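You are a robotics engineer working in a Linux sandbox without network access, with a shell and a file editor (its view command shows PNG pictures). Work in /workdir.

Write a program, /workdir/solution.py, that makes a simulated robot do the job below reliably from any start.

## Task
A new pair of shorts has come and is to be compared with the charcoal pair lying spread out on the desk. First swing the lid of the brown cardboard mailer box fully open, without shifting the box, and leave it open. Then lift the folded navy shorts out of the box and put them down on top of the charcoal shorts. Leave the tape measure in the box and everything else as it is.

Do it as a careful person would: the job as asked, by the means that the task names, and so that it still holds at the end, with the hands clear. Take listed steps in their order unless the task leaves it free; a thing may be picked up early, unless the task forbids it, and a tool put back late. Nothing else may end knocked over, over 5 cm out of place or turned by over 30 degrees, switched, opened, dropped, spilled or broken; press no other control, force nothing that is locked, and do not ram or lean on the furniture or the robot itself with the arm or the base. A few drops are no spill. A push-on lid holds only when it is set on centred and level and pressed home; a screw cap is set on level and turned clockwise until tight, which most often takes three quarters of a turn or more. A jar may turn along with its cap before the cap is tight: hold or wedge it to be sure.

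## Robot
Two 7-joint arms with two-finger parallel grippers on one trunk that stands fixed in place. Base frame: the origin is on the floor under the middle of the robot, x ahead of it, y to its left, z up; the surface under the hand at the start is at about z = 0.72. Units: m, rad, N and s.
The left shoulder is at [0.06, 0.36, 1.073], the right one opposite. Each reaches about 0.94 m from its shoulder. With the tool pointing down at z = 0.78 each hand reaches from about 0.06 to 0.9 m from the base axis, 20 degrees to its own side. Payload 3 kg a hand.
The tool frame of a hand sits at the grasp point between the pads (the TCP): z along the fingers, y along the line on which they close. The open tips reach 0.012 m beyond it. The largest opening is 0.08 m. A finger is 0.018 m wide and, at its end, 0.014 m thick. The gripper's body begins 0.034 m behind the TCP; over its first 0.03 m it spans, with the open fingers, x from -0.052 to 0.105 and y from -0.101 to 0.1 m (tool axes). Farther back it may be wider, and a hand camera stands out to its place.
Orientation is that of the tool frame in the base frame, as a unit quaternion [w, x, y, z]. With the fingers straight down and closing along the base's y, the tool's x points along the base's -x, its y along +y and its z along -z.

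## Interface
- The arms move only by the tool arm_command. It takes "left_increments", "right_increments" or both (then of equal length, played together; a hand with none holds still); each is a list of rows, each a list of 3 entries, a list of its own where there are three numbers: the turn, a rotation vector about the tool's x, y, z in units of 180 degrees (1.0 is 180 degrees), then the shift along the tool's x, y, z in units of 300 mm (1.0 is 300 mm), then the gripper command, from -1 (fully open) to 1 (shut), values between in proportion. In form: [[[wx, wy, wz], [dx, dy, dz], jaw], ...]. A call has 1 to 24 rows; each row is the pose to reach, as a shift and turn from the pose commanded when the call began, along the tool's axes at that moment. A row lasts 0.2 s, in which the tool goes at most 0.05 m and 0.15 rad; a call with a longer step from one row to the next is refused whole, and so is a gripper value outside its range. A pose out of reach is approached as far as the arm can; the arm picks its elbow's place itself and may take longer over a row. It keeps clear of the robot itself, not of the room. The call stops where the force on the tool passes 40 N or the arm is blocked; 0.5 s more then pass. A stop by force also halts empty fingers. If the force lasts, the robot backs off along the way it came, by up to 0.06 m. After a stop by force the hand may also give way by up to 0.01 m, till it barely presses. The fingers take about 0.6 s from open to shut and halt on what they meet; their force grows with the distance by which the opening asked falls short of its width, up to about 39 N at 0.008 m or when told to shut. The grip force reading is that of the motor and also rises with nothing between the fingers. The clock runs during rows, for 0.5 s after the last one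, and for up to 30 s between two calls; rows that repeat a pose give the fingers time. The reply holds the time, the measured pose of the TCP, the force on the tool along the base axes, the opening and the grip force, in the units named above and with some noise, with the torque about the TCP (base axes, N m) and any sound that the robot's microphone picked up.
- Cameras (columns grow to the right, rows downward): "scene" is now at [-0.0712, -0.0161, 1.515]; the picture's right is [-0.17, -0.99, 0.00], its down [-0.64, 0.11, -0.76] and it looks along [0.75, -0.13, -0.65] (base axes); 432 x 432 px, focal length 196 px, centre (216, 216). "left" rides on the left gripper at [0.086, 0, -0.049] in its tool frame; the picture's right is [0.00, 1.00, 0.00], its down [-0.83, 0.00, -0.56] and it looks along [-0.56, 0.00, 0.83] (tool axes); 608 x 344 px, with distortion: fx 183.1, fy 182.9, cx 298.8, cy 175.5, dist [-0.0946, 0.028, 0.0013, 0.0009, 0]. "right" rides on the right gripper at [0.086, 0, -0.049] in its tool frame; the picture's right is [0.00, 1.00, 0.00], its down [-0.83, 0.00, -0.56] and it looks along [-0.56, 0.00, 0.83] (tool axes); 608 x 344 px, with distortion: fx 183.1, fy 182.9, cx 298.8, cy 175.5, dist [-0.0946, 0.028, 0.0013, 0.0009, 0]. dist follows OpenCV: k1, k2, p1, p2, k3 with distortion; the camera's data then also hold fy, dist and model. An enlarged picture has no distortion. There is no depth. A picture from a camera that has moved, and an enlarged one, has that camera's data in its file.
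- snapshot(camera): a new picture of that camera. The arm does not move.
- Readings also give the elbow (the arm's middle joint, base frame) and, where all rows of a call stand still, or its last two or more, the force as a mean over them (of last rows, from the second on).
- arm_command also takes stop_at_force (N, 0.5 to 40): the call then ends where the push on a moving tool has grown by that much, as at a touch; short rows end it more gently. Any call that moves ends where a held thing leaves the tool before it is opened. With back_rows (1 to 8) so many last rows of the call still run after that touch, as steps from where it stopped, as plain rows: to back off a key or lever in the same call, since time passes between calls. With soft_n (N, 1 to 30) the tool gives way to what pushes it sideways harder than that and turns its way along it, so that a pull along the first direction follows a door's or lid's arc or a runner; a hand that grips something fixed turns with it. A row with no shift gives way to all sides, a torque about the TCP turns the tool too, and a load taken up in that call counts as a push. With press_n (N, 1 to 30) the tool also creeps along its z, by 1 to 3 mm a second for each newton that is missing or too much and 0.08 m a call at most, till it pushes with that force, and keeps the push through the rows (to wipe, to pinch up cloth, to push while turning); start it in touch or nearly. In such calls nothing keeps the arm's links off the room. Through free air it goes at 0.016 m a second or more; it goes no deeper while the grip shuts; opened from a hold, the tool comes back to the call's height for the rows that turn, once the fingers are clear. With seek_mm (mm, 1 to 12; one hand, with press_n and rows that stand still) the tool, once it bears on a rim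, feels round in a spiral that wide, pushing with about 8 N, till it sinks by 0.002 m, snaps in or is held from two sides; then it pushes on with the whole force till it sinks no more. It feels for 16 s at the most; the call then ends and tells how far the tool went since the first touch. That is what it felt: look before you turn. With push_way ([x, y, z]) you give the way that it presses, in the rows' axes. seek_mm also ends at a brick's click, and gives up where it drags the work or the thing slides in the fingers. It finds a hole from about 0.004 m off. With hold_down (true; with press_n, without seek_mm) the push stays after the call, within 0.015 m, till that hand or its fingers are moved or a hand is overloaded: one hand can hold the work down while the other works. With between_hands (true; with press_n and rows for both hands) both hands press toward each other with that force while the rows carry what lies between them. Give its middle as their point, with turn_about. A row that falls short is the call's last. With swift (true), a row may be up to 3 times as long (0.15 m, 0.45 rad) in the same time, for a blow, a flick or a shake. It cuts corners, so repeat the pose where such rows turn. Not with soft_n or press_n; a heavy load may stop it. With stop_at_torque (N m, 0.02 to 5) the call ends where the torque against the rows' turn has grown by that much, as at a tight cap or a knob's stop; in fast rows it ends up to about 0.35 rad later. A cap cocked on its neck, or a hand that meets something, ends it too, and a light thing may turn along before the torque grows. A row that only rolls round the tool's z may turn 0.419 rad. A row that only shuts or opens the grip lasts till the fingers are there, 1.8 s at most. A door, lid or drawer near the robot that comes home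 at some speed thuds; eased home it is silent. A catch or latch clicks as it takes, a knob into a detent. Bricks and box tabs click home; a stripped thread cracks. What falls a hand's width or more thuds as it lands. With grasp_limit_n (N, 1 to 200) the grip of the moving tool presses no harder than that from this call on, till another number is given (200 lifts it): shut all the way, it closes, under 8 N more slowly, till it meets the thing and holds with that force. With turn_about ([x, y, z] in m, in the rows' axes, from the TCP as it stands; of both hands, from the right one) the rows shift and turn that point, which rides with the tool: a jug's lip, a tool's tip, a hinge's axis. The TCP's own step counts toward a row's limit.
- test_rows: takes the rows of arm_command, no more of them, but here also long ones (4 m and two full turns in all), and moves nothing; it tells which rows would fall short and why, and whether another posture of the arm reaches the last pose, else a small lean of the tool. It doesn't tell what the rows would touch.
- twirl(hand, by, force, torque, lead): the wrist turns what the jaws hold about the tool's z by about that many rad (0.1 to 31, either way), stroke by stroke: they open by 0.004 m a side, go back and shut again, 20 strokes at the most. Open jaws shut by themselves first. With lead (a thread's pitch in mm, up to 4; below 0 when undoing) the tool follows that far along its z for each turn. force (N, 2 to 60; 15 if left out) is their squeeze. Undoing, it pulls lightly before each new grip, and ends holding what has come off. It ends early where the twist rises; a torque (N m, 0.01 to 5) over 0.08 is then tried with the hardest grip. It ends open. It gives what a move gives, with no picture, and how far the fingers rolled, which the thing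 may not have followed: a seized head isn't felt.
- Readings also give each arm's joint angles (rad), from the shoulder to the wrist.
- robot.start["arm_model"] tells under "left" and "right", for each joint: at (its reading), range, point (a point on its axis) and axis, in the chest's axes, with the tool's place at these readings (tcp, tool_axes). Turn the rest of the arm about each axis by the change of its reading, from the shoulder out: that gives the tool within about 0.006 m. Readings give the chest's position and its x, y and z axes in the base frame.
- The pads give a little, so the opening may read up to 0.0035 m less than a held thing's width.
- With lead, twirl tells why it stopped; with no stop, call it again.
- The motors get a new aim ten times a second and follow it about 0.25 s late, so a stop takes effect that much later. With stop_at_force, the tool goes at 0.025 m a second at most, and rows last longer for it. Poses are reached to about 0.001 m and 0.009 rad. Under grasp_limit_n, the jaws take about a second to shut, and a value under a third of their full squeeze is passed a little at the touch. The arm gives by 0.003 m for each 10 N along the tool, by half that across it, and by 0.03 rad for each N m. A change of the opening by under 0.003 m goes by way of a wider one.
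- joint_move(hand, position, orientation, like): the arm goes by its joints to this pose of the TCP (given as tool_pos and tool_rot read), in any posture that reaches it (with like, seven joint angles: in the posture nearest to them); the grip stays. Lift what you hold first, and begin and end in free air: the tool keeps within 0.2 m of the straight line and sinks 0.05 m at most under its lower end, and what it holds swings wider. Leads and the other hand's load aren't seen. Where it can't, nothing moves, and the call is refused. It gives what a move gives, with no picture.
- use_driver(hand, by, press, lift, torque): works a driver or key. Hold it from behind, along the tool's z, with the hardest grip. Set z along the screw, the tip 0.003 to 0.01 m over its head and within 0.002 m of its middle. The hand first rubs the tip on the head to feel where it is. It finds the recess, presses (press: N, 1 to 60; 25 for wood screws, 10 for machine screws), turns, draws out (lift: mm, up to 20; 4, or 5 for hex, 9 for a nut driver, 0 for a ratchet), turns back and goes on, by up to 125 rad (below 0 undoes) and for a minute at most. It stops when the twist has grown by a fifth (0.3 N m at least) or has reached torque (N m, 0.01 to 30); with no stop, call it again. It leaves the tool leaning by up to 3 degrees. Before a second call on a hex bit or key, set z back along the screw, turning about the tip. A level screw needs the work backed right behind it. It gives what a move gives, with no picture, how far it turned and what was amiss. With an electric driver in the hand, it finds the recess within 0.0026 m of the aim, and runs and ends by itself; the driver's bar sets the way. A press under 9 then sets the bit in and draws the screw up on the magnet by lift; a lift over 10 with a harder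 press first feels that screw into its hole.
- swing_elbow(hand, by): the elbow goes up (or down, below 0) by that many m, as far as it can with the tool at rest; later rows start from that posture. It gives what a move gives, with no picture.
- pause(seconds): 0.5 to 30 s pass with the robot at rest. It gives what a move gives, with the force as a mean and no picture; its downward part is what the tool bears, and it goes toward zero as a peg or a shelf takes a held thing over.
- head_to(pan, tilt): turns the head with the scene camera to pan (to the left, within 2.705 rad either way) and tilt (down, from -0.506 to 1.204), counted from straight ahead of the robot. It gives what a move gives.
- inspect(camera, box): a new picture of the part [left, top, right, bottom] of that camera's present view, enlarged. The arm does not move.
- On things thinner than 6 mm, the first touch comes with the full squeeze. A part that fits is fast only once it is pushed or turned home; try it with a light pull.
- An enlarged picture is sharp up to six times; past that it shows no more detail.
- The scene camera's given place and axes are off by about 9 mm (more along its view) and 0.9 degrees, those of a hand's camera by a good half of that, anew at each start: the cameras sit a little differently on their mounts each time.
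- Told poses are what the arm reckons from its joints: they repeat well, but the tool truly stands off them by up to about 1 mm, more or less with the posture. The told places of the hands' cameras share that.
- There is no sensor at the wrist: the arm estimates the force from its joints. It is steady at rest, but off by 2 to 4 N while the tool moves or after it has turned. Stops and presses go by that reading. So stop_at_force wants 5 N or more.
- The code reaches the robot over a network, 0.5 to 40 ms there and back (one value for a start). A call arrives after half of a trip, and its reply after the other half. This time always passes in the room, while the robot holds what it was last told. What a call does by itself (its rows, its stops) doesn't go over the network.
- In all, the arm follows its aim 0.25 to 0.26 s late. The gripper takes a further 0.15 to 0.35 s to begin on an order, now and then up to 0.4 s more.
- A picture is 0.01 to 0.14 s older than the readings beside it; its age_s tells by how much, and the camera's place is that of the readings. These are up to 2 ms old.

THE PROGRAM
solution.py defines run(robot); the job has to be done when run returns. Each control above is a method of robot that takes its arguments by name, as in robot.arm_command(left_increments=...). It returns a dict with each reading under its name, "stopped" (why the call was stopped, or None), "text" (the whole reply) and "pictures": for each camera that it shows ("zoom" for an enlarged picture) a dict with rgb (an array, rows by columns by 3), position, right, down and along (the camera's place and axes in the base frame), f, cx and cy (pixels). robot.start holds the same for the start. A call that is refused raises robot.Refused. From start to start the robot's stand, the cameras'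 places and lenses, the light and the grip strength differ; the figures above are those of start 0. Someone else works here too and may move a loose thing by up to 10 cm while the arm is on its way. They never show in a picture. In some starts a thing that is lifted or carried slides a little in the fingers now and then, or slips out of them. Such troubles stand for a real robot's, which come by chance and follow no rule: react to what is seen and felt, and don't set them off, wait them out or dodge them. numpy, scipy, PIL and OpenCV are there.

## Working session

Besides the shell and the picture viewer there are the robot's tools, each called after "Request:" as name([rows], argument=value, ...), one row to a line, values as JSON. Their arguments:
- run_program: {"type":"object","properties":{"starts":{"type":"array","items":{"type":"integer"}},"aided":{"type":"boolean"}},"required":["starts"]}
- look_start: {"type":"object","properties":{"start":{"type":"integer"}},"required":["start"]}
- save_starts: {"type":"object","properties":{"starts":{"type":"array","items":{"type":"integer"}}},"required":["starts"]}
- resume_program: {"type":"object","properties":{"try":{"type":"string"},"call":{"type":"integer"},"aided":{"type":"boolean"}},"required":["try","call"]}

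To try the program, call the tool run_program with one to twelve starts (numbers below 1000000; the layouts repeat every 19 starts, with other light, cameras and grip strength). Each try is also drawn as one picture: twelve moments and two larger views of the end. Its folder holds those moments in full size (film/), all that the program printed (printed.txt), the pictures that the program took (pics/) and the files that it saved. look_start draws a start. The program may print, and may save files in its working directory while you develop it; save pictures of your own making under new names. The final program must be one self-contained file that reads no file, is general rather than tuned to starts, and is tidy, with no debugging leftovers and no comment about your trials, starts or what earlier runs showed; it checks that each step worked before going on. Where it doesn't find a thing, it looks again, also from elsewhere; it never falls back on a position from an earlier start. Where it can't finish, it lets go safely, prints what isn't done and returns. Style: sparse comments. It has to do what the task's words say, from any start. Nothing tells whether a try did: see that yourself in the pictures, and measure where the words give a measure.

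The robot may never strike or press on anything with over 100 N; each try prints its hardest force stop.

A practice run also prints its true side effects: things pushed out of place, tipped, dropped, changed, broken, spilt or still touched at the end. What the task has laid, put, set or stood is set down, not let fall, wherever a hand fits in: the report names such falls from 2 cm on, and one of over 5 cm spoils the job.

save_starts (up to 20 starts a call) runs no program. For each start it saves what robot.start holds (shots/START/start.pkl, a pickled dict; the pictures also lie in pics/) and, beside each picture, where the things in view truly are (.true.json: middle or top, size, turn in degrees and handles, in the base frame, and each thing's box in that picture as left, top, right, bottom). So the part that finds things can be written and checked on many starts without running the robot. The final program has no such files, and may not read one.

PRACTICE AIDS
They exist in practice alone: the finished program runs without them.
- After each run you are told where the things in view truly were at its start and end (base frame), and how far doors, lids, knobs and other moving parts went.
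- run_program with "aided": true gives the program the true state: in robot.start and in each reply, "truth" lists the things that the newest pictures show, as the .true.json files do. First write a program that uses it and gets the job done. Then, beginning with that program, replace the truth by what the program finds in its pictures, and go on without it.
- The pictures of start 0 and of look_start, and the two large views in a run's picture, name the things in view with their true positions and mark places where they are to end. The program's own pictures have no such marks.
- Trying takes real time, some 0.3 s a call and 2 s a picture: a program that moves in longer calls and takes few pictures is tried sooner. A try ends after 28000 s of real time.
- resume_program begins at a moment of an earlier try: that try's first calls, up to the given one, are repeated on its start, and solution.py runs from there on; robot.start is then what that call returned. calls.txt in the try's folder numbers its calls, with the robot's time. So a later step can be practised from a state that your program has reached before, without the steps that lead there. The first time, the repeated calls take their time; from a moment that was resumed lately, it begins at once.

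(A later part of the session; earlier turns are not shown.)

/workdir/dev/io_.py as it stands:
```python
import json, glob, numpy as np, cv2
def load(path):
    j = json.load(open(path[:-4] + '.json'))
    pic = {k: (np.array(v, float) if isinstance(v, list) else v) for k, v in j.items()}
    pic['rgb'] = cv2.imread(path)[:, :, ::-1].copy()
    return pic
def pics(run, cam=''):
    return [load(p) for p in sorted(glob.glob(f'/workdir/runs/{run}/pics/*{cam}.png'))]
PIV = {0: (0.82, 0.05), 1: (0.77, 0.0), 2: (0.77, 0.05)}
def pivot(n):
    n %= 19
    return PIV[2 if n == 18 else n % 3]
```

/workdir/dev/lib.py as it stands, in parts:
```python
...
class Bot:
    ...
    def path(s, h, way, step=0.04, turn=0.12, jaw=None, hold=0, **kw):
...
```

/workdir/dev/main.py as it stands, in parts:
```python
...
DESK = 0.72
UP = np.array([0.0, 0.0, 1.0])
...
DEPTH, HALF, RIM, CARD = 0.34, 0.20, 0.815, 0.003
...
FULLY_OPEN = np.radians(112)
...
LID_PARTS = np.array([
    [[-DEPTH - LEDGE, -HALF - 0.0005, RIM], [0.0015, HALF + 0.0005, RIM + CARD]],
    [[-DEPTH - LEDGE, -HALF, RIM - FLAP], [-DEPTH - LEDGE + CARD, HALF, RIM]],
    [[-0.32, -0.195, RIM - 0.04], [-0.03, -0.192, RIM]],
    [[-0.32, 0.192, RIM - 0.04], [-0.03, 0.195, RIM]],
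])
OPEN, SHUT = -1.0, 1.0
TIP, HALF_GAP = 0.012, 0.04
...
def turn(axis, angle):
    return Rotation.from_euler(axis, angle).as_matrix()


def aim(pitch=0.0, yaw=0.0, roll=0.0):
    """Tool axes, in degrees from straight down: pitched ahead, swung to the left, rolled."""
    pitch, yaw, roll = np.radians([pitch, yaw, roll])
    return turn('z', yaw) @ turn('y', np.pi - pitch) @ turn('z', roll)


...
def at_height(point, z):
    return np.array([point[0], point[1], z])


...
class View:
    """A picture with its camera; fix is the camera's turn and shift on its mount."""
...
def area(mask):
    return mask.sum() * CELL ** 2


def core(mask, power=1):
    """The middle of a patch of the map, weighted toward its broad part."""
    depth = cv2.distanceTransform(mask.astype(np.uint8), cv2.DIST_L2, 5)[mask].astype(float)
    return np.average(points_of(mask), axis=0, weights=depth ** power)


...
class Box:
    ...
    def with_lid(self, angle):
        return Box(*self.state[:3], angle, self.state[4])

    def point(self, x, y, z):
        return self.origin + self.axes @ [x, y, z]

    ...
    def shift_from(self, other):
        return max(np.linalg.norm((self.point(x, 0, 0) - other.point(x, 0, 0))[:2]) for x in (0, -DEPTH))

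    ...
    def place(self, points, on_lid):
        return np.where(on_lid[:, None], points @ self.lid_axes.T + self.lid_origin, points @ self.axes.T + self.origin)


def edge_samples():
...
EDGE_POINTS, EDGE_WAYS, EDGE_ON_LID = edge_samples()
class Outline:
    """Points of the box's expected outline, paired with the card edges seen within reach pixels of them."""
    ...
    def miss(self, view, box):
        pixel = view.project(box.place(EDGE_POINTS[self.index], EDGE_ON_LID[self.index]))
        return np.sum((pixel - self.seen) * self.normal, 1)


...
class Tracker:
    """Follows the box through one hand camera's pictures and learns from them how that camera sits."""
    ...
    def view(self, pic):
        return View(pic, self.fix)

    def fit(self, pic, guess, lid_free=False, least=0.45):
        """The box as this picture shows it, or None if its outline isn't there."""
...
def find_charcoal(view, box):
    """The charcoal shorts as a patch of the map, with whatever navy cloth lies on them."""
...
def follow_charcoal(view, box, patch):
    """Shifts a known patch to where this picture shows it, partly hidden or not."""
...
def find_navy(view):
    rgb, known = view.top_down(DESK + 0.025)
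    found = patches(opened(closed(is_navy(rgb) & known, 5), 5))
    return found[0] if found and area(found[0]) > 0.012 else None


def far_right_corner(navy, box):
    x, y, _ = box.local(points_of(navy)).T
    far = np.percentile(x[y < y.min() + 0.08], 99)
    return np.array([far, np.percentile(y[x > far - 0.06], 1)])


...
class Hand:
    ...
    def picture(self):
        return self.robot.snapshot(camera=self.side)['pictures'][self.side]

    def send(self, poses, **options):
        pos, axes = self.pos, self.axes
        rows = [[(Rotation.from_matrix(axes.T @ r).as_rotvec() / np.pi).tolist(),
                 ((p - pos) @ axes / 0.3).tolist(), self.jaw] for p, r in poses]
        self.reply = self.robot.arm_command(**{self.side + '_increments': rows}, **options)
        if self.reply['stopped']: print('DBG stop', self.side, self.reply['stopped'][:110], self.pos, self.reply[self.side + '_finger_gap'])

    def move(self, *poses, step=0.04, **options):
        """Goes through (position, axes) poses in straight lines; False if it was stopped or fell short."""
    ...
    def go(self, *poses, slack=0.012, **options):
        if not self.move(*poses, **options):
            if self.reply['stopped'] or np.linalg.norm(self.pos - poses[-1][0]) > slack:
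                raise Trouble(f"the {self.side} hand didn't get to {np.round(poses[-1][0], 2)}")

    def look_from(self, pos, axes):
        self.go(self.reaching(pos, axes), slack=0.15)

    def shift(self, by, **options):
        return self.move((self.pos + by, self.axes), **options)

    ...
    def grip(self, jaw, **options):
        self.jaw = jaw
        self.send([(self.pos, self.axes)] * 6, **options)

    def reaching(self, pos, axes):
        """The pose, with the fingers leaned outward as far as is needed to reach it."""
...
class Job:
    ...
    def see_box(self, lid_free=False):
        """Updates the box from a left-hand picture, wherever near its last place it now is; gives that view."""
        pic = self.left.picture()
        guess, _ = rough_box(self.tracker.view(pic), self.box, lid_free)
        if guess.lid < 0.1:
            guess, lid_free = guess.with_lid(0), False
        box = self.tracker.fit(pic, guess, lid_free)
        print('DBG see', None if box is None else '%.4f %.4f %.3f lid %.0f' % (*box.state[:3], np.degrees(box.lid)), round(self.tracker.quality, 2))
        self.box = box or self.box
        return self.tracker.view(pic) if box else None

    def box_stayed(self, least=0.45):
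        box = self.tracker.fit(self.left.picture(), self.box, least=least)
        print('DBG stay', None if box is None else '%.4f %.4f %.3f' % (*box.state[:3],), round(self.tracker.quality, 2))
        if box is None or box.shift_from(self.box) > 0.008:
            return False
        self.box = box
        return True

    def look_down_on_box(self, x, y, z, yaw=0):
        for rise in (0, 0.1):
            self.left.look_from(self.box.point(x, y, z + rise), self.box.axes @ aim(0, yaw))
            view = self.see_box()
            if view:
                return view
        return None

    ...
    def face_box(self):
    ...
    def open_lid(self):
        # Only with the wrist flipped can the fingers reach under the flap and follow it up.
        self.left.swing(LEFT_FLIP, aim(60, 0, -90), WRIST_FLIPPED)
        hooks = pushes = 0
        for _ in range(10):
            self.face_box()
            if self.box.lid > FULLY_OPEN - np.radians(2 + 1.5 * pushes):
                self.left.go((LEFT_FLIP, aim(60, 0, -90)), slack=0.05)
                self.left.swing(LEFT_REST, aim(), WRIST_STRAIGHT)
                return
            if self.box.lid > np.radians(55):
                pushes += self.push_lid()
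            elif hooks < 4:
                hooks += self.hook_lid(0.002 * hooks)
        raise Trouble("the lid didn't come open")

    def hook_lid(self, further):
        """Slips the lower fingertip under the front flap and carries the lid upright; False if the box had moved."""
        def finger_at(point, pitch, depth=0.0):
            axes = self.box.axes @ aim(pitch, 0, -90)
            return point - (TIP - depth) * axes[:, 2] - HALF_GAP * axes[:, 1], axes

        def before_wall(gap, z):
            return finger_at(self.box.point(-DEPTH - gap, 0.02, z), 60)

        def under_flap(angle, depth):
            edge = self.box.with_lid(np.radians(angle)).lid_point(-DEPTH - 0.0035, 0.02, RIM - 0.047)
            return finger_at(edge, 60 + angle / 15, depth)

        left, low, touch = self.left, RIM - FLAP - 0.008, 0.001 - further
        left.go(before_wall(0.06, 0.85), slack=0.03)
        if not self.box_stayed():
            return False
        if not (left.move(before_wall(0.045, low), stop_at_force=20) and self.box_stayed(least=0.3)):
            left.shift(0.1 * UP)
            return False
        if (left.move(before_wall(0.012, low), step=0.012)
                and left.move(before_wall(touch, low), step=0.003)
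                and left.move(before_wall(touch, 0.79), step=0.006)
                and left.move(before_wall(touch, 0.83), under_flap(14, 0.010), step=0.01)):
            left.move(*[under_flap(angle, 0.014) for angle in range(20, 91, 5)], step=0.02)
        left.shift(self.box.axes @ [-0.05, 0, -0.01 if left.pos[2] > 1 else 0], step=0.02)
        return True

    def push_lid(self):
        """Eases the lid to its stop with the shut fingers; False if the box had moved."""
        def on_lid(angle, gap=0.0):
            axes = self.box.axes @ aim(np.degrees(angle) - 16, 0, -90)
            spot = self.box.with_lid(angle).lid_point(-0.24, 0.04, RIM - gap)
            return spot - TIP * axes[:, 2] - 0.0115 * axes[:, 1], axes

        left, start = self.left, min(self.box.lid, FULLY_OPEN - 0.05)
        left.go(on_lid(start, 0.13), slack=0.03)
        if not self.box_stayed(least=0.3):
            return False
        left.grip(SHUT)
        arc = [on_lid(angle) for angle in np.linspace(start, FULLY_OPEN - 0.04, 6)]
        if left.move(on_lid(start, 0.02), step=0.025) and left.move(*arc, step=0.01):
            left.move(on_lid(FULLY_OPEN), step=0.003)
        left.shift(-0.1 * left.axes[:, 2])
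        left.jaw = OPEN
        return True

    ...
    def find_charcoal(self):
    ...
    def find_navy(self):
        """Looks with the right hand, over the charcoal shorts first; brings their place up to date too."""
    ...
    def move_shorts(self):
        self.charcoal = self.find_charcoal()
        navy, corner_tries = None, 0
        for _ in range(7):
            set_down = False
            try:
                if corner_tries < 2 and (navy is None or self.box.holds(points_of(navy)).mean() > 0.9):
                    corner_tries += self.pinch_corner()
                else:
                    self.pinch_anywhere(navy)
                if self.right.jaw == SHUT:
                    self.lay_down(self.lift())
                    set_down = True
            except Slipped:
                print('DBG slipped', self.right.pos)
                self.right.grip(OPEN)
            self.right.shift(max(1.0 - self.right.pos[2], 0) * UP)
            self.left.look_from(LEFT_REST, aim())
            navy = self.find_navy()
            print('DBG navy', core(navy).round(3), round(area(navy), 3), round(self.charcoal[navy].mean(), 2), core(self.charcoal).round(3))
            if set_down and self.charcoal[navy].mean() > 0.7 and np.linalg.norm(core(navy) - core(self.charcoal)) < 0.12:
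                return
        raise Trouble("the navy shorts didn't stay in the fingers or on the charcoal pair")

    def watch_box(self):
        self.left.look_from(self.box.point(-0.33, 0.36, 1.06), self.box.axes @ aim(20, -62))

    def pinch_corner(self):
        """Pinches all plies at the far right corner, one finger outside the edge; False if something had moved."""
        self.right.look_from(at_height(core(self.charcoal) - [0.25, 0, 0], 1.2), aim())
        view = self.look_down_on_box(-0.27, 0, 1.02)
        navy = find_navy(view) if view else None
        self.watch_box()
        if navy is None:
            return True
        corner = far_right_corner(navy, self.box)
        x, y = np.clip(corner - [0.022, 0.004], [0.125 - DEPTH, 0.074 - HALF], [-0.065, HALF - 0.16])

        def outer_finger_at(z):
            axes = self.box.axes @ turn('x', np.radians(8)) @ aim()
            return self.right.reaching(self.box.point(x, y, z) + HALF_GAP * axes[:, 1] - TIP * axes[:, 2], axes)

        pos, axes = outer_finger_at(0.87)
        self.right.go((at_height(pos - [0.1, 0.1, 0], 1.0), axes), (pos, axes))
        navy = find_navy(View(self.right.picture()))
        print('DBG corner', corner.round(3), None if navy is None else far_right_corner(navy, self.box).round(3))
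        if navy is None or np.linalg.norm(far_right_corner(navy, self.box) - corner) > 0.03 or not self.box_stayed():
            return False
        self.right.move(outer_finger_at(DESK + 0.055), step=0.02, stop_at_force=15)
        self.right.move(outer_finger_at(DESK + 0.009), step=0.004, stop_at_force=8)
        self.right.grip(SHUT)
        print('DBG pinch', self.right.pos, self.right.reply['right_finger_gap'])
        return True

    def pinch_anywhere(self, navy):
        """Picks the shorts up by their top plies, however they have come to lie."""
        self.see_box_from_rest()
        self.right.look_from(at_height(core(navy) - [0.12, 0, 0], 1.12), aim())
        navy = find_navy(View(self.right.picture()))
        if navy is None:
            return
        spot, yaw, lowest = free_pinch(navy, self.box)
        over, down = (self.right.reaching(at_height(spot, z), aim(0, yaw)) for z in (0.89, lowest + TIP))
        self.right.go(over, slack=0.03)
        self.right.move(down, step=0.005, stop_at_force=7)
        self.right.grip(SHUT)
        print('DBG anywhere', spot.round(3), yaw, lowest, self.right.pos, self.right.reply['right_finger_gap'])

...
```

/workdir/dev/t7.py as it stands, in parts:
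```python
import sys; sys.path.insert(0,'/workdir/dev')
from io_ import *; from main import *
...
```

```bash
cd /workdir && cat runs/018_start19/printed.txt | head -30; cat runs/018_start19/calls.txt | head -40; python3 - <<'E'
import sys; sys.path.insert(0,'dev')
import cv2
from io_ import *
P=pics('018_start19','left')
a=P[6]['rgb']; b=P[7]['rgb']
im=np.vstack([cv2.resize((255*(x/255)**0.7).astype(np.uint8),None,fx=2,fy=2,interpolation=cv2.INTER_CUBIC) for x in (a,b)])
cv2.imwrite('pics/o0.png',im[:,:,::-1])
E
```

```text
DBG see 0.8228 0.0500 -0.009 lid 0 0.99
DBG see 0.8189 0.0499 -0.009 lid -0 0.97
DBG see 0.8201 0.0511 -0.004 lid 0 1.0
DBG stay 0.8203 0.0513 -0.003 0.94
DBG stay 0.8204 0.0514 -0.001 0.6
DBG see 0.8230 0.0500 -0.007 lid 92 0.77
DBG stay 0.8193 0.0522 -0.037 0.75
DBG see 0.8227 0.0494 -0.007 lid 92 0.77
DBG stay 0.8190 0.0525 -0.037 0.73
DBG see 0.8227 0.0497 -0.007 lid 92 0.76
DBG stay 0.8196 0.0523 -0.037 0.74
DBG see 0.8228 0.0495 -0.007 lid 92 0.77
DBG stay 0.8192 0.0525 -0.035 0.75
DBG see 0.8227 0.0499 -0.007 lid 92 0.79
DBG stay 0.8185 0.0517 -0.037 0.76
DBG see 0.8224 0.0498 -0.007 lid 92 0.77
DBG stay 0.8190 0.0528 -0.039 0.7
DBG see 0.8228 0.0497 -0.007 lid 92 0.77
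DBG stay 0.8199 0.0521 -0.034 0.75
DBG see 0.8225 0.0516 -0.008 lid 93 0.72
DBG stay 0.8172 0.0541 -0.041 0.78
DBG see 0.8226 0.0500 -0.007 lid 92 0.77
DBG stay 0.8199 0.0521 -0.035 0.77
Not done: open the lid; lay the navy shorts on the charcoal pair; check the box at the end (the lid didn't come open).
1 2.8 s arm_command
2 5.0 s arm_command
3 5.0 s snapshot
4 8.7 s arm_command
5 8.7 s snapshot
6 11.7 s joint_move
7 12.8 s arm_command
8 12.8 s snapshot
9 14.6 s arm_command
10 14.6 s snapshot
11 19.3 s arm_command
12 19.3 s snapshot
13 21.1 s arm_command
14 22.6 s arm_command
15 24.6 s arm_command
16 26.7 s arm_command
17 32.0 s arm_command
18 33.9 s arm_command
19 35.2 s arm_command
20 37.8 s arm_command
21 37.8 s snapshot
22 40.0 s arm_command
23 40.0 s snapshot
24 42.2 s arm_command
25 42.2 s snapshot
26 44.4 s arm_command
27 44.4 s snapshot
28 46.6 s arm_command
29 46.6 s snapshot
30 48.8 s arm_command
31 48.8 s snapshot
32 50.9 s arm_command
33 51.0 s snapshot
34 53.2 s arm_command
35 53.2 s snapshot
36 55.3 s arm_command
37 55.3 s snapshot
38 57.6 s arm_command
39 57.6 s snapshot
40 59.8 s arm_command
```

View /workdir/pics/o0.png

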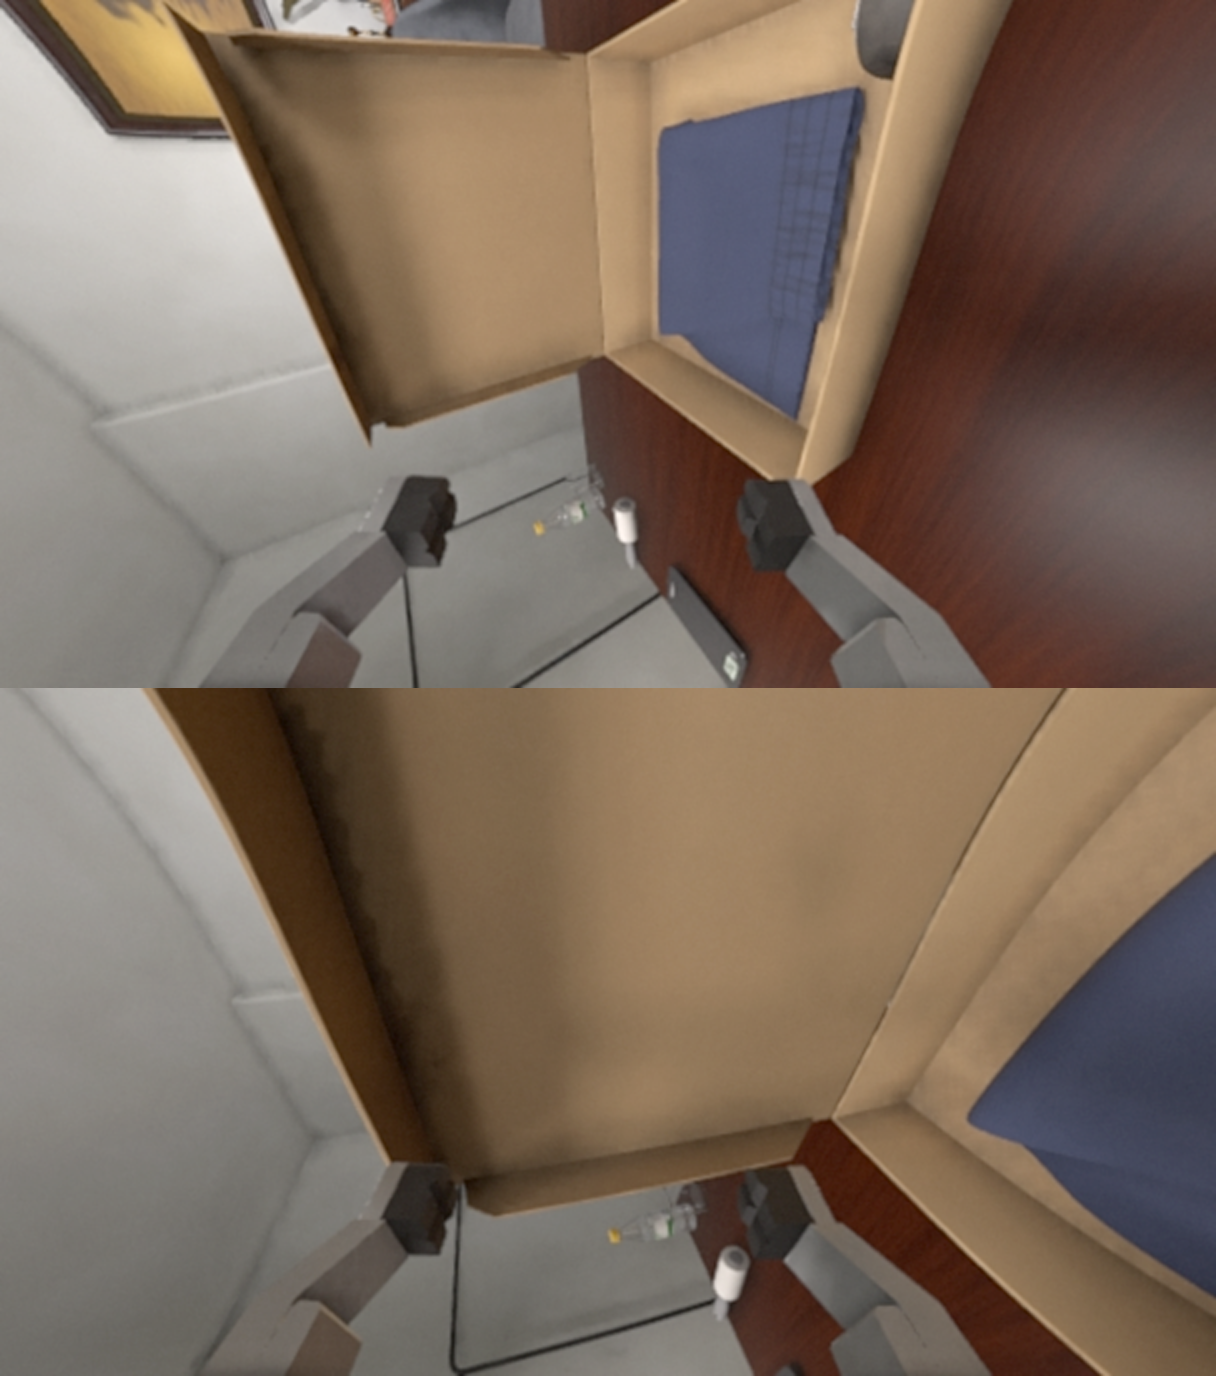

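```bash
cd /workdir && cat > dev/t8.py <<'E'
import sys; sys.path.insert(0,'/workdir/dev')
from io_ import *; import main; from main import *
import pickle
data=[]
for n in range(19,27):
    P=pics(f'018_start{n}','left'); T=Tracker(); box=Box(*pivot(n))
    for p in P[1:6]: box=T.fit(p,box,least=0.2) or box
    data.append((n,T,box,P[6],P[7]))
    print(n,box.state.round(4),T.fix.round(4),round(T.bloom,2))
pickle.dump(data,open('/tmp/t8.pkl','wb'))
E
python3 dev/t8.py; cat > dev/t9.py <<'E'
import sys; sys.path.insert(0,'/workdir/dev')
from io_ import *; import main; from main import *
import pickle
data=pickle.load(open('/tmp/t8.pkl','rb'))
def setwing(dep,yo,x0=-0.31,x1=-0.04):
    main.LID_PARTS[2]=[[x0,-yo,RIM-dep],[x1,-yo+.003,RIM]]
    main.LID_PARTS[3]=[[x0,yo-.003,RIM-dep],[x1,yo,RIM]]
    main.EDGE_POINTS,main.EDGE_WAYS,main.EDGE_ON_LID=edge_samples()
for dep,yo in [(0.04,0.195),(0.035,0.195),(0.03,0.195),(0.025,0.195),(0.04,0.19),(0.035,0.19),(0.03,0.19),(0.03,0.193)]:
    setwing(dep,yo); R=[]
    for n,T,box,a,b in data:
        g=Box(*box.state[:3],np.radians(91),box.state[4])
        A=T.fit(a,g,True,0.1); qa=T.quality
        B=T.fit(b,A,False,0.1); qb=T.quality
        tr=np.array(pivot(n))
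        R.append([*(A.state[:2]-tr)*1e3,A.yaw*1e3,np.degrees(A.lid),qa,*(B.state[:2]-tr)*1e3,B.yaw*1e3,qb])
    R=np.array(R); np.set_printoptions(suppress=True,linewidth=150)
    print(dep,yo,R.mean(0).round(2),R.std(0).round(1))
E
python3 dev/t9.py
```

```text
19 [ 0.8204  0.0514 -0.0013  0.      0.0017] [-0.004   0.0029 -0.0098 -0.0003 -0.0024 -0.001 ] -0.41
20 [ 7.703e-01  6.000e-04 -3.300e-03 -0.000e+00  8.000e-04] [-0.0045  0.0092  0.0057  0.0074  0.0016  0.0012] -0.14
21 [ 7.71e-01  4.97e-02 -2.40e-03  0.00e+00  4.00e-04] [ 0.0011  0.0065  0.0109  0.0027 -0.0064  0.0012] -0.2
22 [ 8.214e-01  4.840e-02 -5.400e-03  0.000e+00  5.000e-04] [-0.0075 -0.0045 -0.0007  0.0005  0.0036 -0.0023] -0.6
23 [ 7.691e-01 -4.100e-03 -6.400e-03  0.000e+00  5.000e-04] [ 0.003  -0.0001  0.0026  0.0019  0.0022 -0.0032] -0.41
24 [ 7.696e-01  4.910e-02 -4.600e-03 -0.000e+00  5.000e-04] [-0.0029 -0.0032 -0.0034  0.0026 -0.0041  0.0048] -0.55
25 [ 8.195e-01  4.800e-02 -1.800e-03  0.000e+00  5.000e-04] [ 0.0051 -0.0124  0.0066  0.0039  0.0001 -0.0128] -0.5
26 [ 0.7712 -0.0011 -0.0014  0.      0.0021] [-0.0012 -0.0057  0.0029 -0.0003 -0.0017 -0.0085] -0.33
0.04 0.195 [  2.58  -2.64  -9.1   91.86   0.78  -1.32   0.32 -41.63   0.7 ] [1.3 1.6 2.7 0.2 0.  2.1 1.3 5.4 0. ]
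0.035 0.195 [  2.58  -1.18  -9.74  91.26   0.79   1.31   4.75 -30.04   0.75] [1.3 1.8 2.6 0.5 0.  2.9 2.8 4.1 0. ]
0.03 0.195 [  2.57   0.05  -9.18  90.65   0.76   4.43  13.1  -27.6    0.71] [ 1.4  1.7  2.8  0.6  0.   2.9  5.1 12.1  0. ]
0.025 0.195 [  2.58   0.23  -8.95  89.5    0.75  10.06  24.38 -34.12   0.69] [1.3 2.  2.9 0.5 0.  3.  2.7 4.2 0. ]
0.04 0.19 [  2.58  -2.66  -8.42  90.21   0.78   6.16   2.73 -33.34   0.72] [1.3 2.2 2.5 0.7 0.  3.7 2.5 4.  0. ]
0.035 0.19 [  2.59  -1.21  -9.1   89.53   0.75   9.19   8.17 -23.61   0.7 ] [ 1.3  2.7  2.5  0.7  0.   4.3  5.9 11.6  0.1]
0.03 0.19 [  2.58  -0.78  -9.02  88.39   0.75  14.    15.8  -20.28   0.61] [ 1.3  2.7  2.6  0.7  0.   3.8  9.2 21.4  0.1]
0.03 0.193 [  2.58  -0.97  -8.9   89.53   0.77   9.49  15.47 -27.93   0.68] [ 1.3  2.3  2.7  0.6  0.   3.6  6.  15.   0. ]
```

```bash
cd /workdir && cat > dev/t10.py <<'E'
import sys; sys.path.insert(0,'/workdir/dev')
from io_ import *; import main; from main import *
import pickle
np.set_printoptions(suppress=True,linewidth=170)
data=pickle.load(open('/tmp/t8.pkl','rb'))
from collections import defaultdict
for k,name in ((3,'standoff'),(4,'close')):
    D=defaultdict(list)
    for d in data:
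        n,T,box=d[:3]; p=d[k]
        g=Box(box.state[0]+0.002,box.state[1],box.yaw,np.radians(91),box.state[4])
        v=T.view(p); o=Outline(v,g,8); m=o.miss(v,g)+T.bloom
        E=defaultdict(list)
        for i,r in zip(o.index,m):
            w=EDGE_WAYS[i]; key=(bool(EDGE_ON_LID[i]),int(w.argmax()),tuple((EDGE_POINTS[i]*(1-w)).round(4)))
            dist=np.linalg.norm(g.place(EDGE_POINTS[[i]],EDGE_ON_LID[[i]])[0]-v.origin)
            E[key].append((EDGE_POINTS[i]@w,r,dist))
        for key,l in E.items():
            l=np.array(sorted(l))
            if len(l)>=8:
                t=len(l)//3
                D[key].append([len(l),np.median(l[:t,1]),np.median(l[t:-t,1]),np.median(l[-t:,1]),l[:,2].mean()])
    print(name)
    for key,l in D.items(): print(key[0],key[1],np.array(key[2]),len(l),np.mean(l,0).round(2),np.std(l,0).round(1))
E
python3 dev/t10.py
```

```text
standoff
False 0 [-0.     0.2    0.815] 8 [41.5  -1.11 -0.89 -0.8   0.5 ] [0.9 0.2 0.2 0.1 0. ]
False 0 [-0.    -0.2    0.815] 8 [23.5  -1.67 -1.43 -1.62  0.47] [3.1 0.4 0.4 0.4 0. ]
False 1 [-0.34 -0.    0.72] 8 [56.5  -0.14  0.21  0.55  0.39] [1.  0.7 0.6 0.5 0. ]
True 1 [-0.3445 -0.      0.765 ] 8 [57.    0.06  0.15  0.25  0.45] [2.  0.4 0.3 0.3 0. ]
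True 0 [-0.    -0.195  0.775] 8 [45.   -0.5   2.44  1.    0.45] [0.5 0.8 0.8 0.7 0. ]
True 0 [-0.     0.195  0.775] 8 [46.    1.62  1.57  1.65  0.52] [0.  0.5 0.4 0.4 0. ]
close
True 1 [-0.3445 -0.      0.765 ] 8 [25.5  -1.27  0.14  1.28  0.17] [1.2 2.6 2.  1.4 0. ]
True 0 [-0.     0.195  0.775] 8 [29.38  3.99  3.88  1.39  0.29] [0.7 1.3 1.1 1.5 0. ]
```

```bash
cd /workdir && python3 - <<'E'
s=open('dev/main.py').read()
def rep(a,b):
    global s
    assert s.count(a)==1,(s.count(a),a)
    s=s.replace(a,b)
rep("""    [[-0.32, -0.195, RIM - 0.04], [-0.03, -0.192, RIM]],
    [[-0.32, 0.192, RIM - 0.04], [-0.03, 0.195, RIM]],""","""    [[-0.31, -0.195, RIM - 0.035], [-0.04, -0.192, RIM]],
    [[-0.31, 0.192, RIM - 0.035], [-0.04, 0.195, RIM]],""")
rep("""    def box_stayed(self, least=0.45):
        box = self.tracker.fit(self.left.picture(), self.box, least=least)
        print('DBG stay', None if box is None else '%.4f %.4f %.3f' % (*box.state[:3],), round(self.tracker.quality, 2))
        if box is None or box.shift_from(self.box) > 0.008:
            return False
        self.box = box
        return True
""","""    def box_stayed(self, least=0.45, within=0.008):
        box = self.tracker.fit(self.left.picture(), self.box, least=least)
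        print('DBG stay', None if box is None else '%.4f %.4f %.3f' % (*box.state[:3],), round(self.tracker.quality, 2))
        if box is None or box.shift_from(self.box) > within:
            return False
        if box.lid == 0:
            self.box = box
        return True
""")
rep("""        hooks = pushes = 0
        for _ in range(10):
            self.face_box()
""","""        hooks, pushes, tried = 0, 0, True
        for _ in range(10):
            before = self.box
            self.face_box()
            # A close look isn't heeded twice if the full view shows that the box hasn't moved.
            sure = not tried and self.box.shift_from(before) < 0.005
""")
rep("""                pushes += self.push_lid()
            elif hooks < 4:
                hooks += self.hook_lid(0.002 * hooks)
""","""                tried = self.push_lid(sure)
                pushes += tried
            elif hooks < 4:
                tried = self.hook_lid(sure, 0.002 * hooks)
                hooks += tried
""")
rep("def hook_lid(self, further):","def hook_lid(self, sure, further):")
rep("""        if not self.box_stayed():
            return False
        if not (left.move(before_wall(0.045, low), stop_at_force=20) and self.box_stayed(least=0.3)):""","""        if not (self.box_stayed() or sure):
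            return False
        if not (left.move(before_wall(0.045, low), stop_at_force=20) and (self.box_stayed(least=0.3) or sure)):""")
rep("def push_lid(self):","def push_lid(self, sure):")
rep("""        if not self.box_stayed(least=0.3):
            return False
        left.grip(SHUT)""","""        if not (sure or self.box_stayed(least=0.3, within=0.025)):
            return False
        left.grip(SHUT)""")
open('dev/main.py','w').write(s)
E
cp dev/main.py solution.py
```

```text
(no output)
```

Request:
run_program(starts=[19,20,21])

```text
start 19: the program ran to its end; ended at 121 s after 63 calls; force stops 0; side effects: none; picture: runs/019_start19/film.png
truly, at the start (base frame, m): mailer lid middle [0.627, 0.05, 0.812], turned to -0.0 degrees (shut 0.0, open 112.0); charcoal shorts middle [0.739, -0.533, 0.723], its own corners (two of the hem, then the upper outer ends) [[0.495, -0.848, 0.722], [0.672, -0.356, 0.726], [0.975, -0.331, 0.722], [0.975, -0.729, 0.724]], the middle of its top edge [0.975, -0.53, 0.729], 100% lying open
truly, at the end (base frame, m): mailer lid middle [0.892, 0.049, 0.995], turned to 112.0 degrees (shut 0.0, open 112.0); navy shorts middle [0.729, -0.52, 0.747], its own corners (two of the hem, then the upper outer ends) [[0.866, -0.359, 0.726], [0.85, -0.351, 0.726], [0.62, -0.421, 0.727], [0.603, -0.433, 0.73]], the middle of its top edge [0.663, -0.537, 0.723], 28% lying open; charcoal shorts middle [0.739, -0.533, 0.723], its own corners (two of the hem, then the upper outer ends) [[0.495, -0.848, 0.722], [0.672, -0.356, 0.726], [0.975, -0.331, 0.722], [0.975, -0.729, 0.723]], the middle of its top edge [0.975, -0.53, 0.729], 100% lying open
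truly, parts that move: mailer lid turns from 0 (shut) to 112 (open) degrees: -0 at the start, -0 to 112 on the way, 112 at the end; wide desk drawer slides from 0 (shut) to 328 (open) mm: 0 at the start, 0 to 0 on the way, 0 at the end; back pocket zip slides from 0 (shut) to 112 (open) mm: 0 at the start, 0 to 0 on the way, 0 at the end; right top desk drawer slides from 0 (shut) to 367 (open) mm: 0 at the start, 0 to 0 on the way, 0 at the end
DBG see 0.8228 0.0497 -0.009 lid 0 0.98
DBG see 0.8188 0.0500 -0.009 lid -0 0.97
DBG see 0.8201 0.0511 -0.004 lid 0 1.0
DBG stay 0.8202 0.0512 -0.004 0.95
DBG stay 0.8203 0.0513 -0.002 0.6
DBG see 0.8235 0.0524 -0.011 lid 92 0.77
DBG stay 0.8212 0.0603 -0.040 0.75
DBG see 0.8238 0.0502 -0.010 lid 112 0.85
DBG see 0.8239 0.0545 -0.008 lid 112 0.73
DBG corner [-0.058 -0.115] [-0.063 -0.115]
DBG stay 0.8259 0.0503 -0.005 0.71
DBG stop right stopped in row 13 (right hand): the force on the tool changed by as much as was asked; the commanded pose now  [ 0.7425 -0.0249  0.7522] 0.0801
DBG pinch [ 0.7447 -0.0249  0.7557] 0.0136
DBG hang 0.3215262768861764 0.0068
DBG hang 0.3306445914883114 0.0063
DBG navy [ 0.729 -0.514  0.   ] 0.062 0.94 [ 0.736 -0.537  0.   ]
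DBG see 0.8228 0.0520 -0.006 lid 113 0.91
DBG see 0.8237 0.0493 -0.006 lid 113 0.71

start 20: the program ran to its end; ended at 158 s after 85 calls; force stops 0; side effects: none; picture: runs/019_start20/film.png
truly, at the start (base frame, m): mailer lid middle [0.577, 0.0, 0.812], turned to -0.0 degrees (shut 0.0, open 112.0); charcoal shorts middle [0.688, -0.583, 0.723], its own corners (two of the hem, then the upper outer ends) [[0.445, -0.898, 0.722], [0.622, -0.406, 0.726], [0.925, -0.381, 0.722], [0.925, -0.78, 0.724]], the middle of its top edge [0.924, -0.58, 0.729], 100% lying open
truly, at the end (base frame, m): mailer lid middle [0.84, -0.001, 0.995], turned to 112.0 degrees (shut 0.0, open 112.0); navy shorts middle [0.716, -0.588, 0.746], its own corners (two of the hem, then the upper outer ends) [[0.851, -0.439, 0.726], [0.818, -0.424, 0.726], [0.683, -0.479, 0.731], [0.68, -0.474, 0.742]], the middle of its top edge [0.546, -0.607, 0.724], 28% lying open; charcoal shorts middle [0.688, -0.583, 0.723], its own corners (two of the hem, then the upper outer ends) [[0.445, -0.898, 0.722], [0.622, -0.406, 0.726], [0.925, -0.381, 0.722], [0.925, -0.78, 0.723]], the middle of its top edge [0.924, -0.58, 0.729], 100% lying open
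truly, parts that move: mailer lid turns from 0 (shut) to 112 (open) degrees: -0 at the start, -0 to 112 on the way, 112 at the end; back pocket zip slides from 0 (shut) to 112 (open) mm: 0 at the start, 0 to 0 on the way, 0 at the end
DBG see 0.7686 -0.0091 -0.004 lid 0 0.98
DBG see 0.7695 0.0013 0.001 lid 0 0.92
DBG see 0.7705 -0.0008 -0.008 lid -0 1.0
DBG stay 0.7698 -0.0000 -0.005 0.98
DBG stay 0.7698 0.0002 -0.003 0.6
DBG see 0.7712 -0.0003 -0.010 lid 91 0.78
DBG stay 0.7707 0.0067 -0.026 0.77
DBG see 0.7722 0.0000 -0.012 lid 112 0.8
DBG see 0.7736 0.0046 -0.008 lid 112 0.73
DBG corner [-0.058 -0.115] [-0.058 -0.115]
DBG stay 0.7738 -0.0041 -0.013 0.63
DBG navy [0.594 0.011 0.   ] 0.057 0.0 [ 0.695 -0.588  0.   ]
DBG see 0.7728 0.0043 -0.008 lid 112 0.7
DBG corner [-0.057 -0.118] [-0.057 -0.115]
DBG stay 0.7743 -0.0036 -0.010 0.66
DBG navy [0.593 0.012 0.   ] 0.057 0.0 [ 0.695 -0.588  0.   ]
DBG see 0.7730 0.0032 -0.010 lid 112 0.7
DBG corner [-0.057 -0.119] [-0.057 -0.114]
DBG stay 0.7744 -0.0037 -0.011 0.64
DBG stop right stopped in row 13 (right hand): the force on the tool changed by as much as was asked; the commanded pose now  [ 0.6922 -0.0799  0.753 ] 0.08
DBG pinch [ 0.6927 -0.0797  0.7529] 0.0212
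DBG hang 0.31329643624848724 0.0101
DBG hang 0.3242810825472927 0.0084
DBG navy [ 0.723 -0.588  0.   ] 0.063 0.96 [ 0.695 -0.588  0.   ]
DBG see 0.7708 -0.0004 -0.008 lid 113 0.8
DBG see 0.7730 0.0041 -0.010 lid 113 0.69

start 21: the program ran to its end; ended at 123 s after 63 calls; force stops 0; side effects: none; picture: runs/019_start21/film.png
truly, at the start (base frame, m): mailer lid middle [0.577, 0.05, 0.812], turned to -0.0 degrees (shut 0.0, open 112.0); charcoal shorts middle [0.689, -0.533, 0.723], its own corners (two of the hem, then the upper outer ends) [[0.445, -0.848, 0.722], [0.622, -0.356, 0.726], [0.925, -0.331, 0.722], [0.925, -0.73, 0.724]], the middle of its top edge [0.924, -0.53, 0.729], 100% lying open
truly, at the end (base frame, m): mailer lid middle [0.842, 0.048, 0.995], turned to 112.0 degrees (shut 0.0, open 112.0); navy shorts middle [0.738, -0.533, 0.749], its own corners (two of the hem, then the upper outer ends) [[0.871, -0.386, 0.727], [0.858, -0.381, 0.726], [0.729, -0.427, 0.745], [0.754, -0.422, 0.758]], the middle of its top edge [0.611, -0.537, 0.721], 23% lying open; charcoal shorts middle [0.689, -0.533, 0.723], its own corners (two of the hem, then the upper outer ends) [[0.445, -0.848, 0.722], [0.622, -0.356, 0.726], [0.925, -0.331, 0.722], [0.925, -0.73, 0.723]], the middle of its top edge [0.924, -0.53, 0.729], 100% lying open
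truly, parts that move: mailer lid turns from 0 (shut) to 112 (open) degrees: -0 at the start, -0 to 112 on the way, 112 at the end; back pocket zip slides from 0 (shut) to 112 (open) mm: 0 at the start, 0 to 0 on the way, 0 at the end
DBG see 0.7773 0.0455 0.003 lid 0 1.0
DBG see 0.7716 0.0514 0.007 lid -0 0.9
DBG see 0.7715 0.0494 -0.002 lid 0 0.99
DBG stay 0.7711 0.0496 -0.002 0.96
DBG stay 0.7707 0.0498 -0.003 0.33
DBG see 0.7736 0.0467 -0.008 lid 90 0.76
DBG stay 0.7725 0.0515 -0.030 0.82
DBG see 0.7748 0.0460 -0.011 lid 112 0.75
DBG see 0.7740 0.0478 -0.008 lid 112 0.72
DBG corner [-0.059 -0.113] [-0.048 -0.113]
DBG stay 0.7772 0.0479 -0.012 0.7
DBG pinch [ 0.6942 -0.0305  0.7514] 0.0171
DBG hang 0.33155207165792033 0.0118
DBG hang 0.31412013110460324 0.0112
DBG navy [ 0.771 -0.525  0.   ] 0.05 0.99 [ 0.713 -0.543  0.   ]
DBG see 0.7748 0.0492 -0.009 lid 111 0.84
DBG see 0.7744 0.0475 -0.012 lid 111 0.71
```

View /workdir/runs/019_start21/film.png

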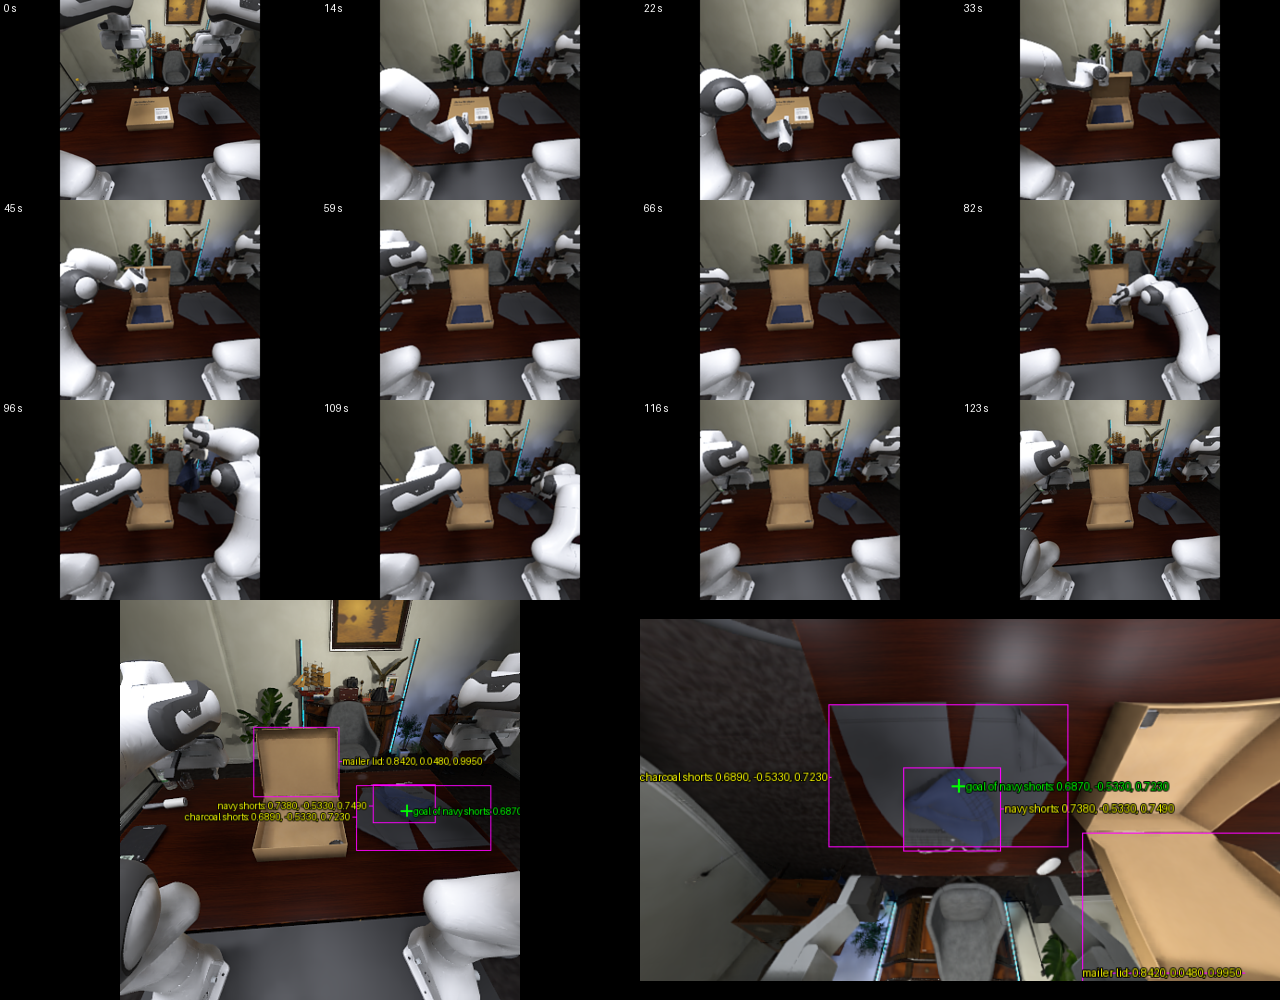

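```bash
cd /workdir && ls runs/019_start21/pics | grep png | tr '\n' ' '; cat > dev/t11.py <<'E'
import sys; sys.path.insert(0,'/workdir/dev')
from io_ import *; import main; from main import *
np.set_printoptions(suppress=True,linewidth=170)
for n in (19,20,21):
    run=f'019_start{n}'
    P=pics(run,'left'); T=Tracker(); box=Box(*pivot(n))
    for p in P[1:6]: box=T.fit(p,box,least=0.2) or box
    ob=box.with_lid(FULLY_OPEN)
    truth=np.array(pivot(n))+[-0.081,-0.583]
    R=pics(run,'right')
    patch=find_charcoal(View(R[1]),ob)
    print(n,'right',(core(patch)[:2]-truth).round(3),round(area(patch),3))
    for k,p in enumerate(P):
        b=box if k<6 else ob
        f=find_charcoal(T.view(p),b)
        g=follow_charcoal(T.view(p),b,patch)
        if f is not None or g is not patch: print('  left',k,p['position'].round(2),None if f is None else ((core(f)[:2]-truth).round(3),round(area(f),3)),(core(g)[:2]-truth).round(3))
E
python3 dev/t11.py
```

```text
000_left.png 000_right.png 000_scene.png 003_left.png 006_left.png 009_left.png 012_left.png 014_left.png 027_left.png 029_left.png 038_left.png 042_right.png 045_left.png 049_right.png 050_left.png 059_left.png 063_left.png 075_right.png 077_left.png 079_left.png 19 right [-0.003 -0.004] 0.231
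  left 0 [0.38 0.12 1.39] (array([ 0.007, -0.005]), np.float64(0.227)) [-0.003 -0.004]
  left 1 [0.47 0.08 1.15] (array([0.04 , 0.041]), np.float64(0.183)) [ 0.012 -0.004]
  left 2 [0.63 0.27 1.17] (array([-0.02 , -0.023]), np.float64(0.2)) [-0.003 -0.004]
  left 9 [0.47 0.05 1.07] (array([0.035, 0.046]), np.float64(0.162)) [ 0.012 -0.004]
  left 12 [0.36 0.19 1.18] (array([ 0.023, -0.003]), np.float64(0.243)) [-0.003 -0.004]
  left 13 [0.33 0.11 1.14] (array([0.015, 0.036]), np.float64(0.203)) [ 0.017 -0.004]
  left 14 [0.47 0.06 1.09] (array([0.032, 0.041]), np.float64(0.172)) [ 0.012 -0.004]
20 right [ 0.006 -0.005] 0.231
  left 0 [0.45 0.15 1.39] (array([0.013, 0.005]), np.float64(0.217)) [ 0.006 -0.005]
  left 1 [0.42 0.02 1.15] (array([0.038, 0.038]), np.float64(0.186)) [ 0.006 -0.005]
  left 2 [0.58 0.21 1.17] (array([-0.023, -0.026]), np.float64(0.202)) [ 0.006 -0.005]
  left 9 [0.42 0.01 1.07] (array([0.035, 0.048]), np.float64(0.157)) [ 0.006 -0.005]
  left 11 [0.42 0.01 1.07] (array([0.037, 0.054]), np.float64(0.153)) [ 0.006 -0.005]
  left 13 [0.42 0.01 1.07] (array([0.036, 0.055]), np.float64(0.153)) [ 0.006 -0.005]
  left 16 [0.31 0.14 1.18] (array([ 0.013, -0.008]), np.float64(0.235)) [ 0.006 -0.005]
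  left 17 [0.27 0.06 1.14] (array([0.028, 0.023]), np.float64(0.2)) [ 0.006 -0.005]
  left 18 [0.42 0.   1.09] (array([0.032, 0.047]), np.float64(0.167)) [ 0.006 -0.005]
21 right [ 0.024 -0.01 ] 0.235
  left 0 [0.38 0.13 1.4 ] (array([ 0.01 , -0.007]), np.float64(0.236)) [ 0.009 -0.005]
  left 1 [0.4  0.07 1.15] (array([0.031, 0.024]), np.float64(0.191)) [ 0.024 -0.01 ]
  left 2 [0.58 0.26 1.17] (array([-0.017, -0.028]), np.float64(0.21)) [ 0.004 -0.015]
  left 9 [0.42 0.05 1.07] (array([0.034, 0.044]), np.float64(0.156)) [ 0.024 -0.01 ]
  left 10 [0.4  0.5  1.08] None [ 0.024 -0.045]
  left 11 [0.4  0.5  1.08] None [-0.046 -0.085]
  left 12 [0.31 0.19 1.18] (array([ 0.017, -0.013]), np.float64(0.245)) [ 0.024 -0.01 ]
  left 13 [0.27 0.1  1.14] (array([0.035, 0.022]), np.float64(0.208)) [ 0.024 -0.01 ]
  left 14 [0.42 0.05 1.09] (array([0.037, 0.044]), np.float64(0.164)) [ 0.024 -0.01 ]
```

```bash
cd /workdir && python3 - <<'E'
s=open('dev/main.py').read()
def rep(a,b):
    global s
    assert s.count(a)==1,(s.count(a),a)
    s=s.replace(a,b)
rep("        print('DBG see', None","        if box is None or box.shift_from(self.box) > 0.015: print('DBG see', None")
rep("        print('DBG stay', None","        if box is None or box.shift_from(self.box) > within: print('DBG stay', None")
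old=s[s.index("    def pinch_corner(self):"):s.index("    def pinch_anywhere(self, navy):")]
new='''    def pinch_corner(self):
        """Pinches all plies at the far right corner, one finger outside the edge."""
        def outer_finger_at(z):
            axes = self.box.axes @ turn('x', np.radians(8)) @ aim()
            return self.right.reaching(self.box.point(x, y, z) + HALF_GAP * axes[:, 1] - TIP * axes[:, 2], axes)

        before = None
        for _ in range(4):
            self.right.shift(max(1.0 - self.right.pos[2], 0) * UP)
            self.right.look_from(at_height(core(self.charcoal) - [0.25, 0, 0], 1.2), aim())
            view = self.look_down_on_box(-0.27, 0, 1.02)
            navy = find_navy(view) if view else None
            self.watch_box()
            if navy is None:
                return
            corner = far_right_corner(navy, self.box)
            x, y = np.clip(corner - [0.022, 0.004], [0.125 - DEPTH, 0.074 - HALF], [-0.065, HALF - 0.16])
            pos, axes = outer_finger_at(0.87)
            self.right.go((at_height(pos - [0.1, 0.1, 0], 1.0), axes), (pos, axes))
            if before is not None and np.linalg.norm(pos - before) < 0.008:
                break
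            before, navy = pos, find_navy(View(self.right.picture()))
            print('DBG corner', corner.round(3), None if navy is None else far_right_corner(navy, self.box).round(3))
            if (navy is not None and np.linalg.norm(far_right_corner(navy, self.box) - corner) < 0.025
                    and self.box_stayed(within=0.016)):
                break
        else:
            return
        self.right.move(outer_finger_at(DESK + 0.055), step=0.02, stop_at_force=15)
        self.right.move(outer_finger_at(DESK + 0.009), step=0.004, stop_at_force=8)
        self.right.grip(SHUT)
        print('DBG pinch', self.right.pos, self.right.reply['right_finger_gap'])

'''
s=s.replace(old,new)
rep("""                    corner_tries += self.pinch_corner()
""","""                    corner_tries += 1
                    self.pinch_corner()
""")
rep("        if self.reply['stopped']: print('DBG stop'","        if self.reply['stopped'] and options.get('stop_at_force') != 8: print('DBG stop'")
open('dev/main.py','w').write(s)
E
cp dev/main.py solution.py
```

```text
(no output)
```

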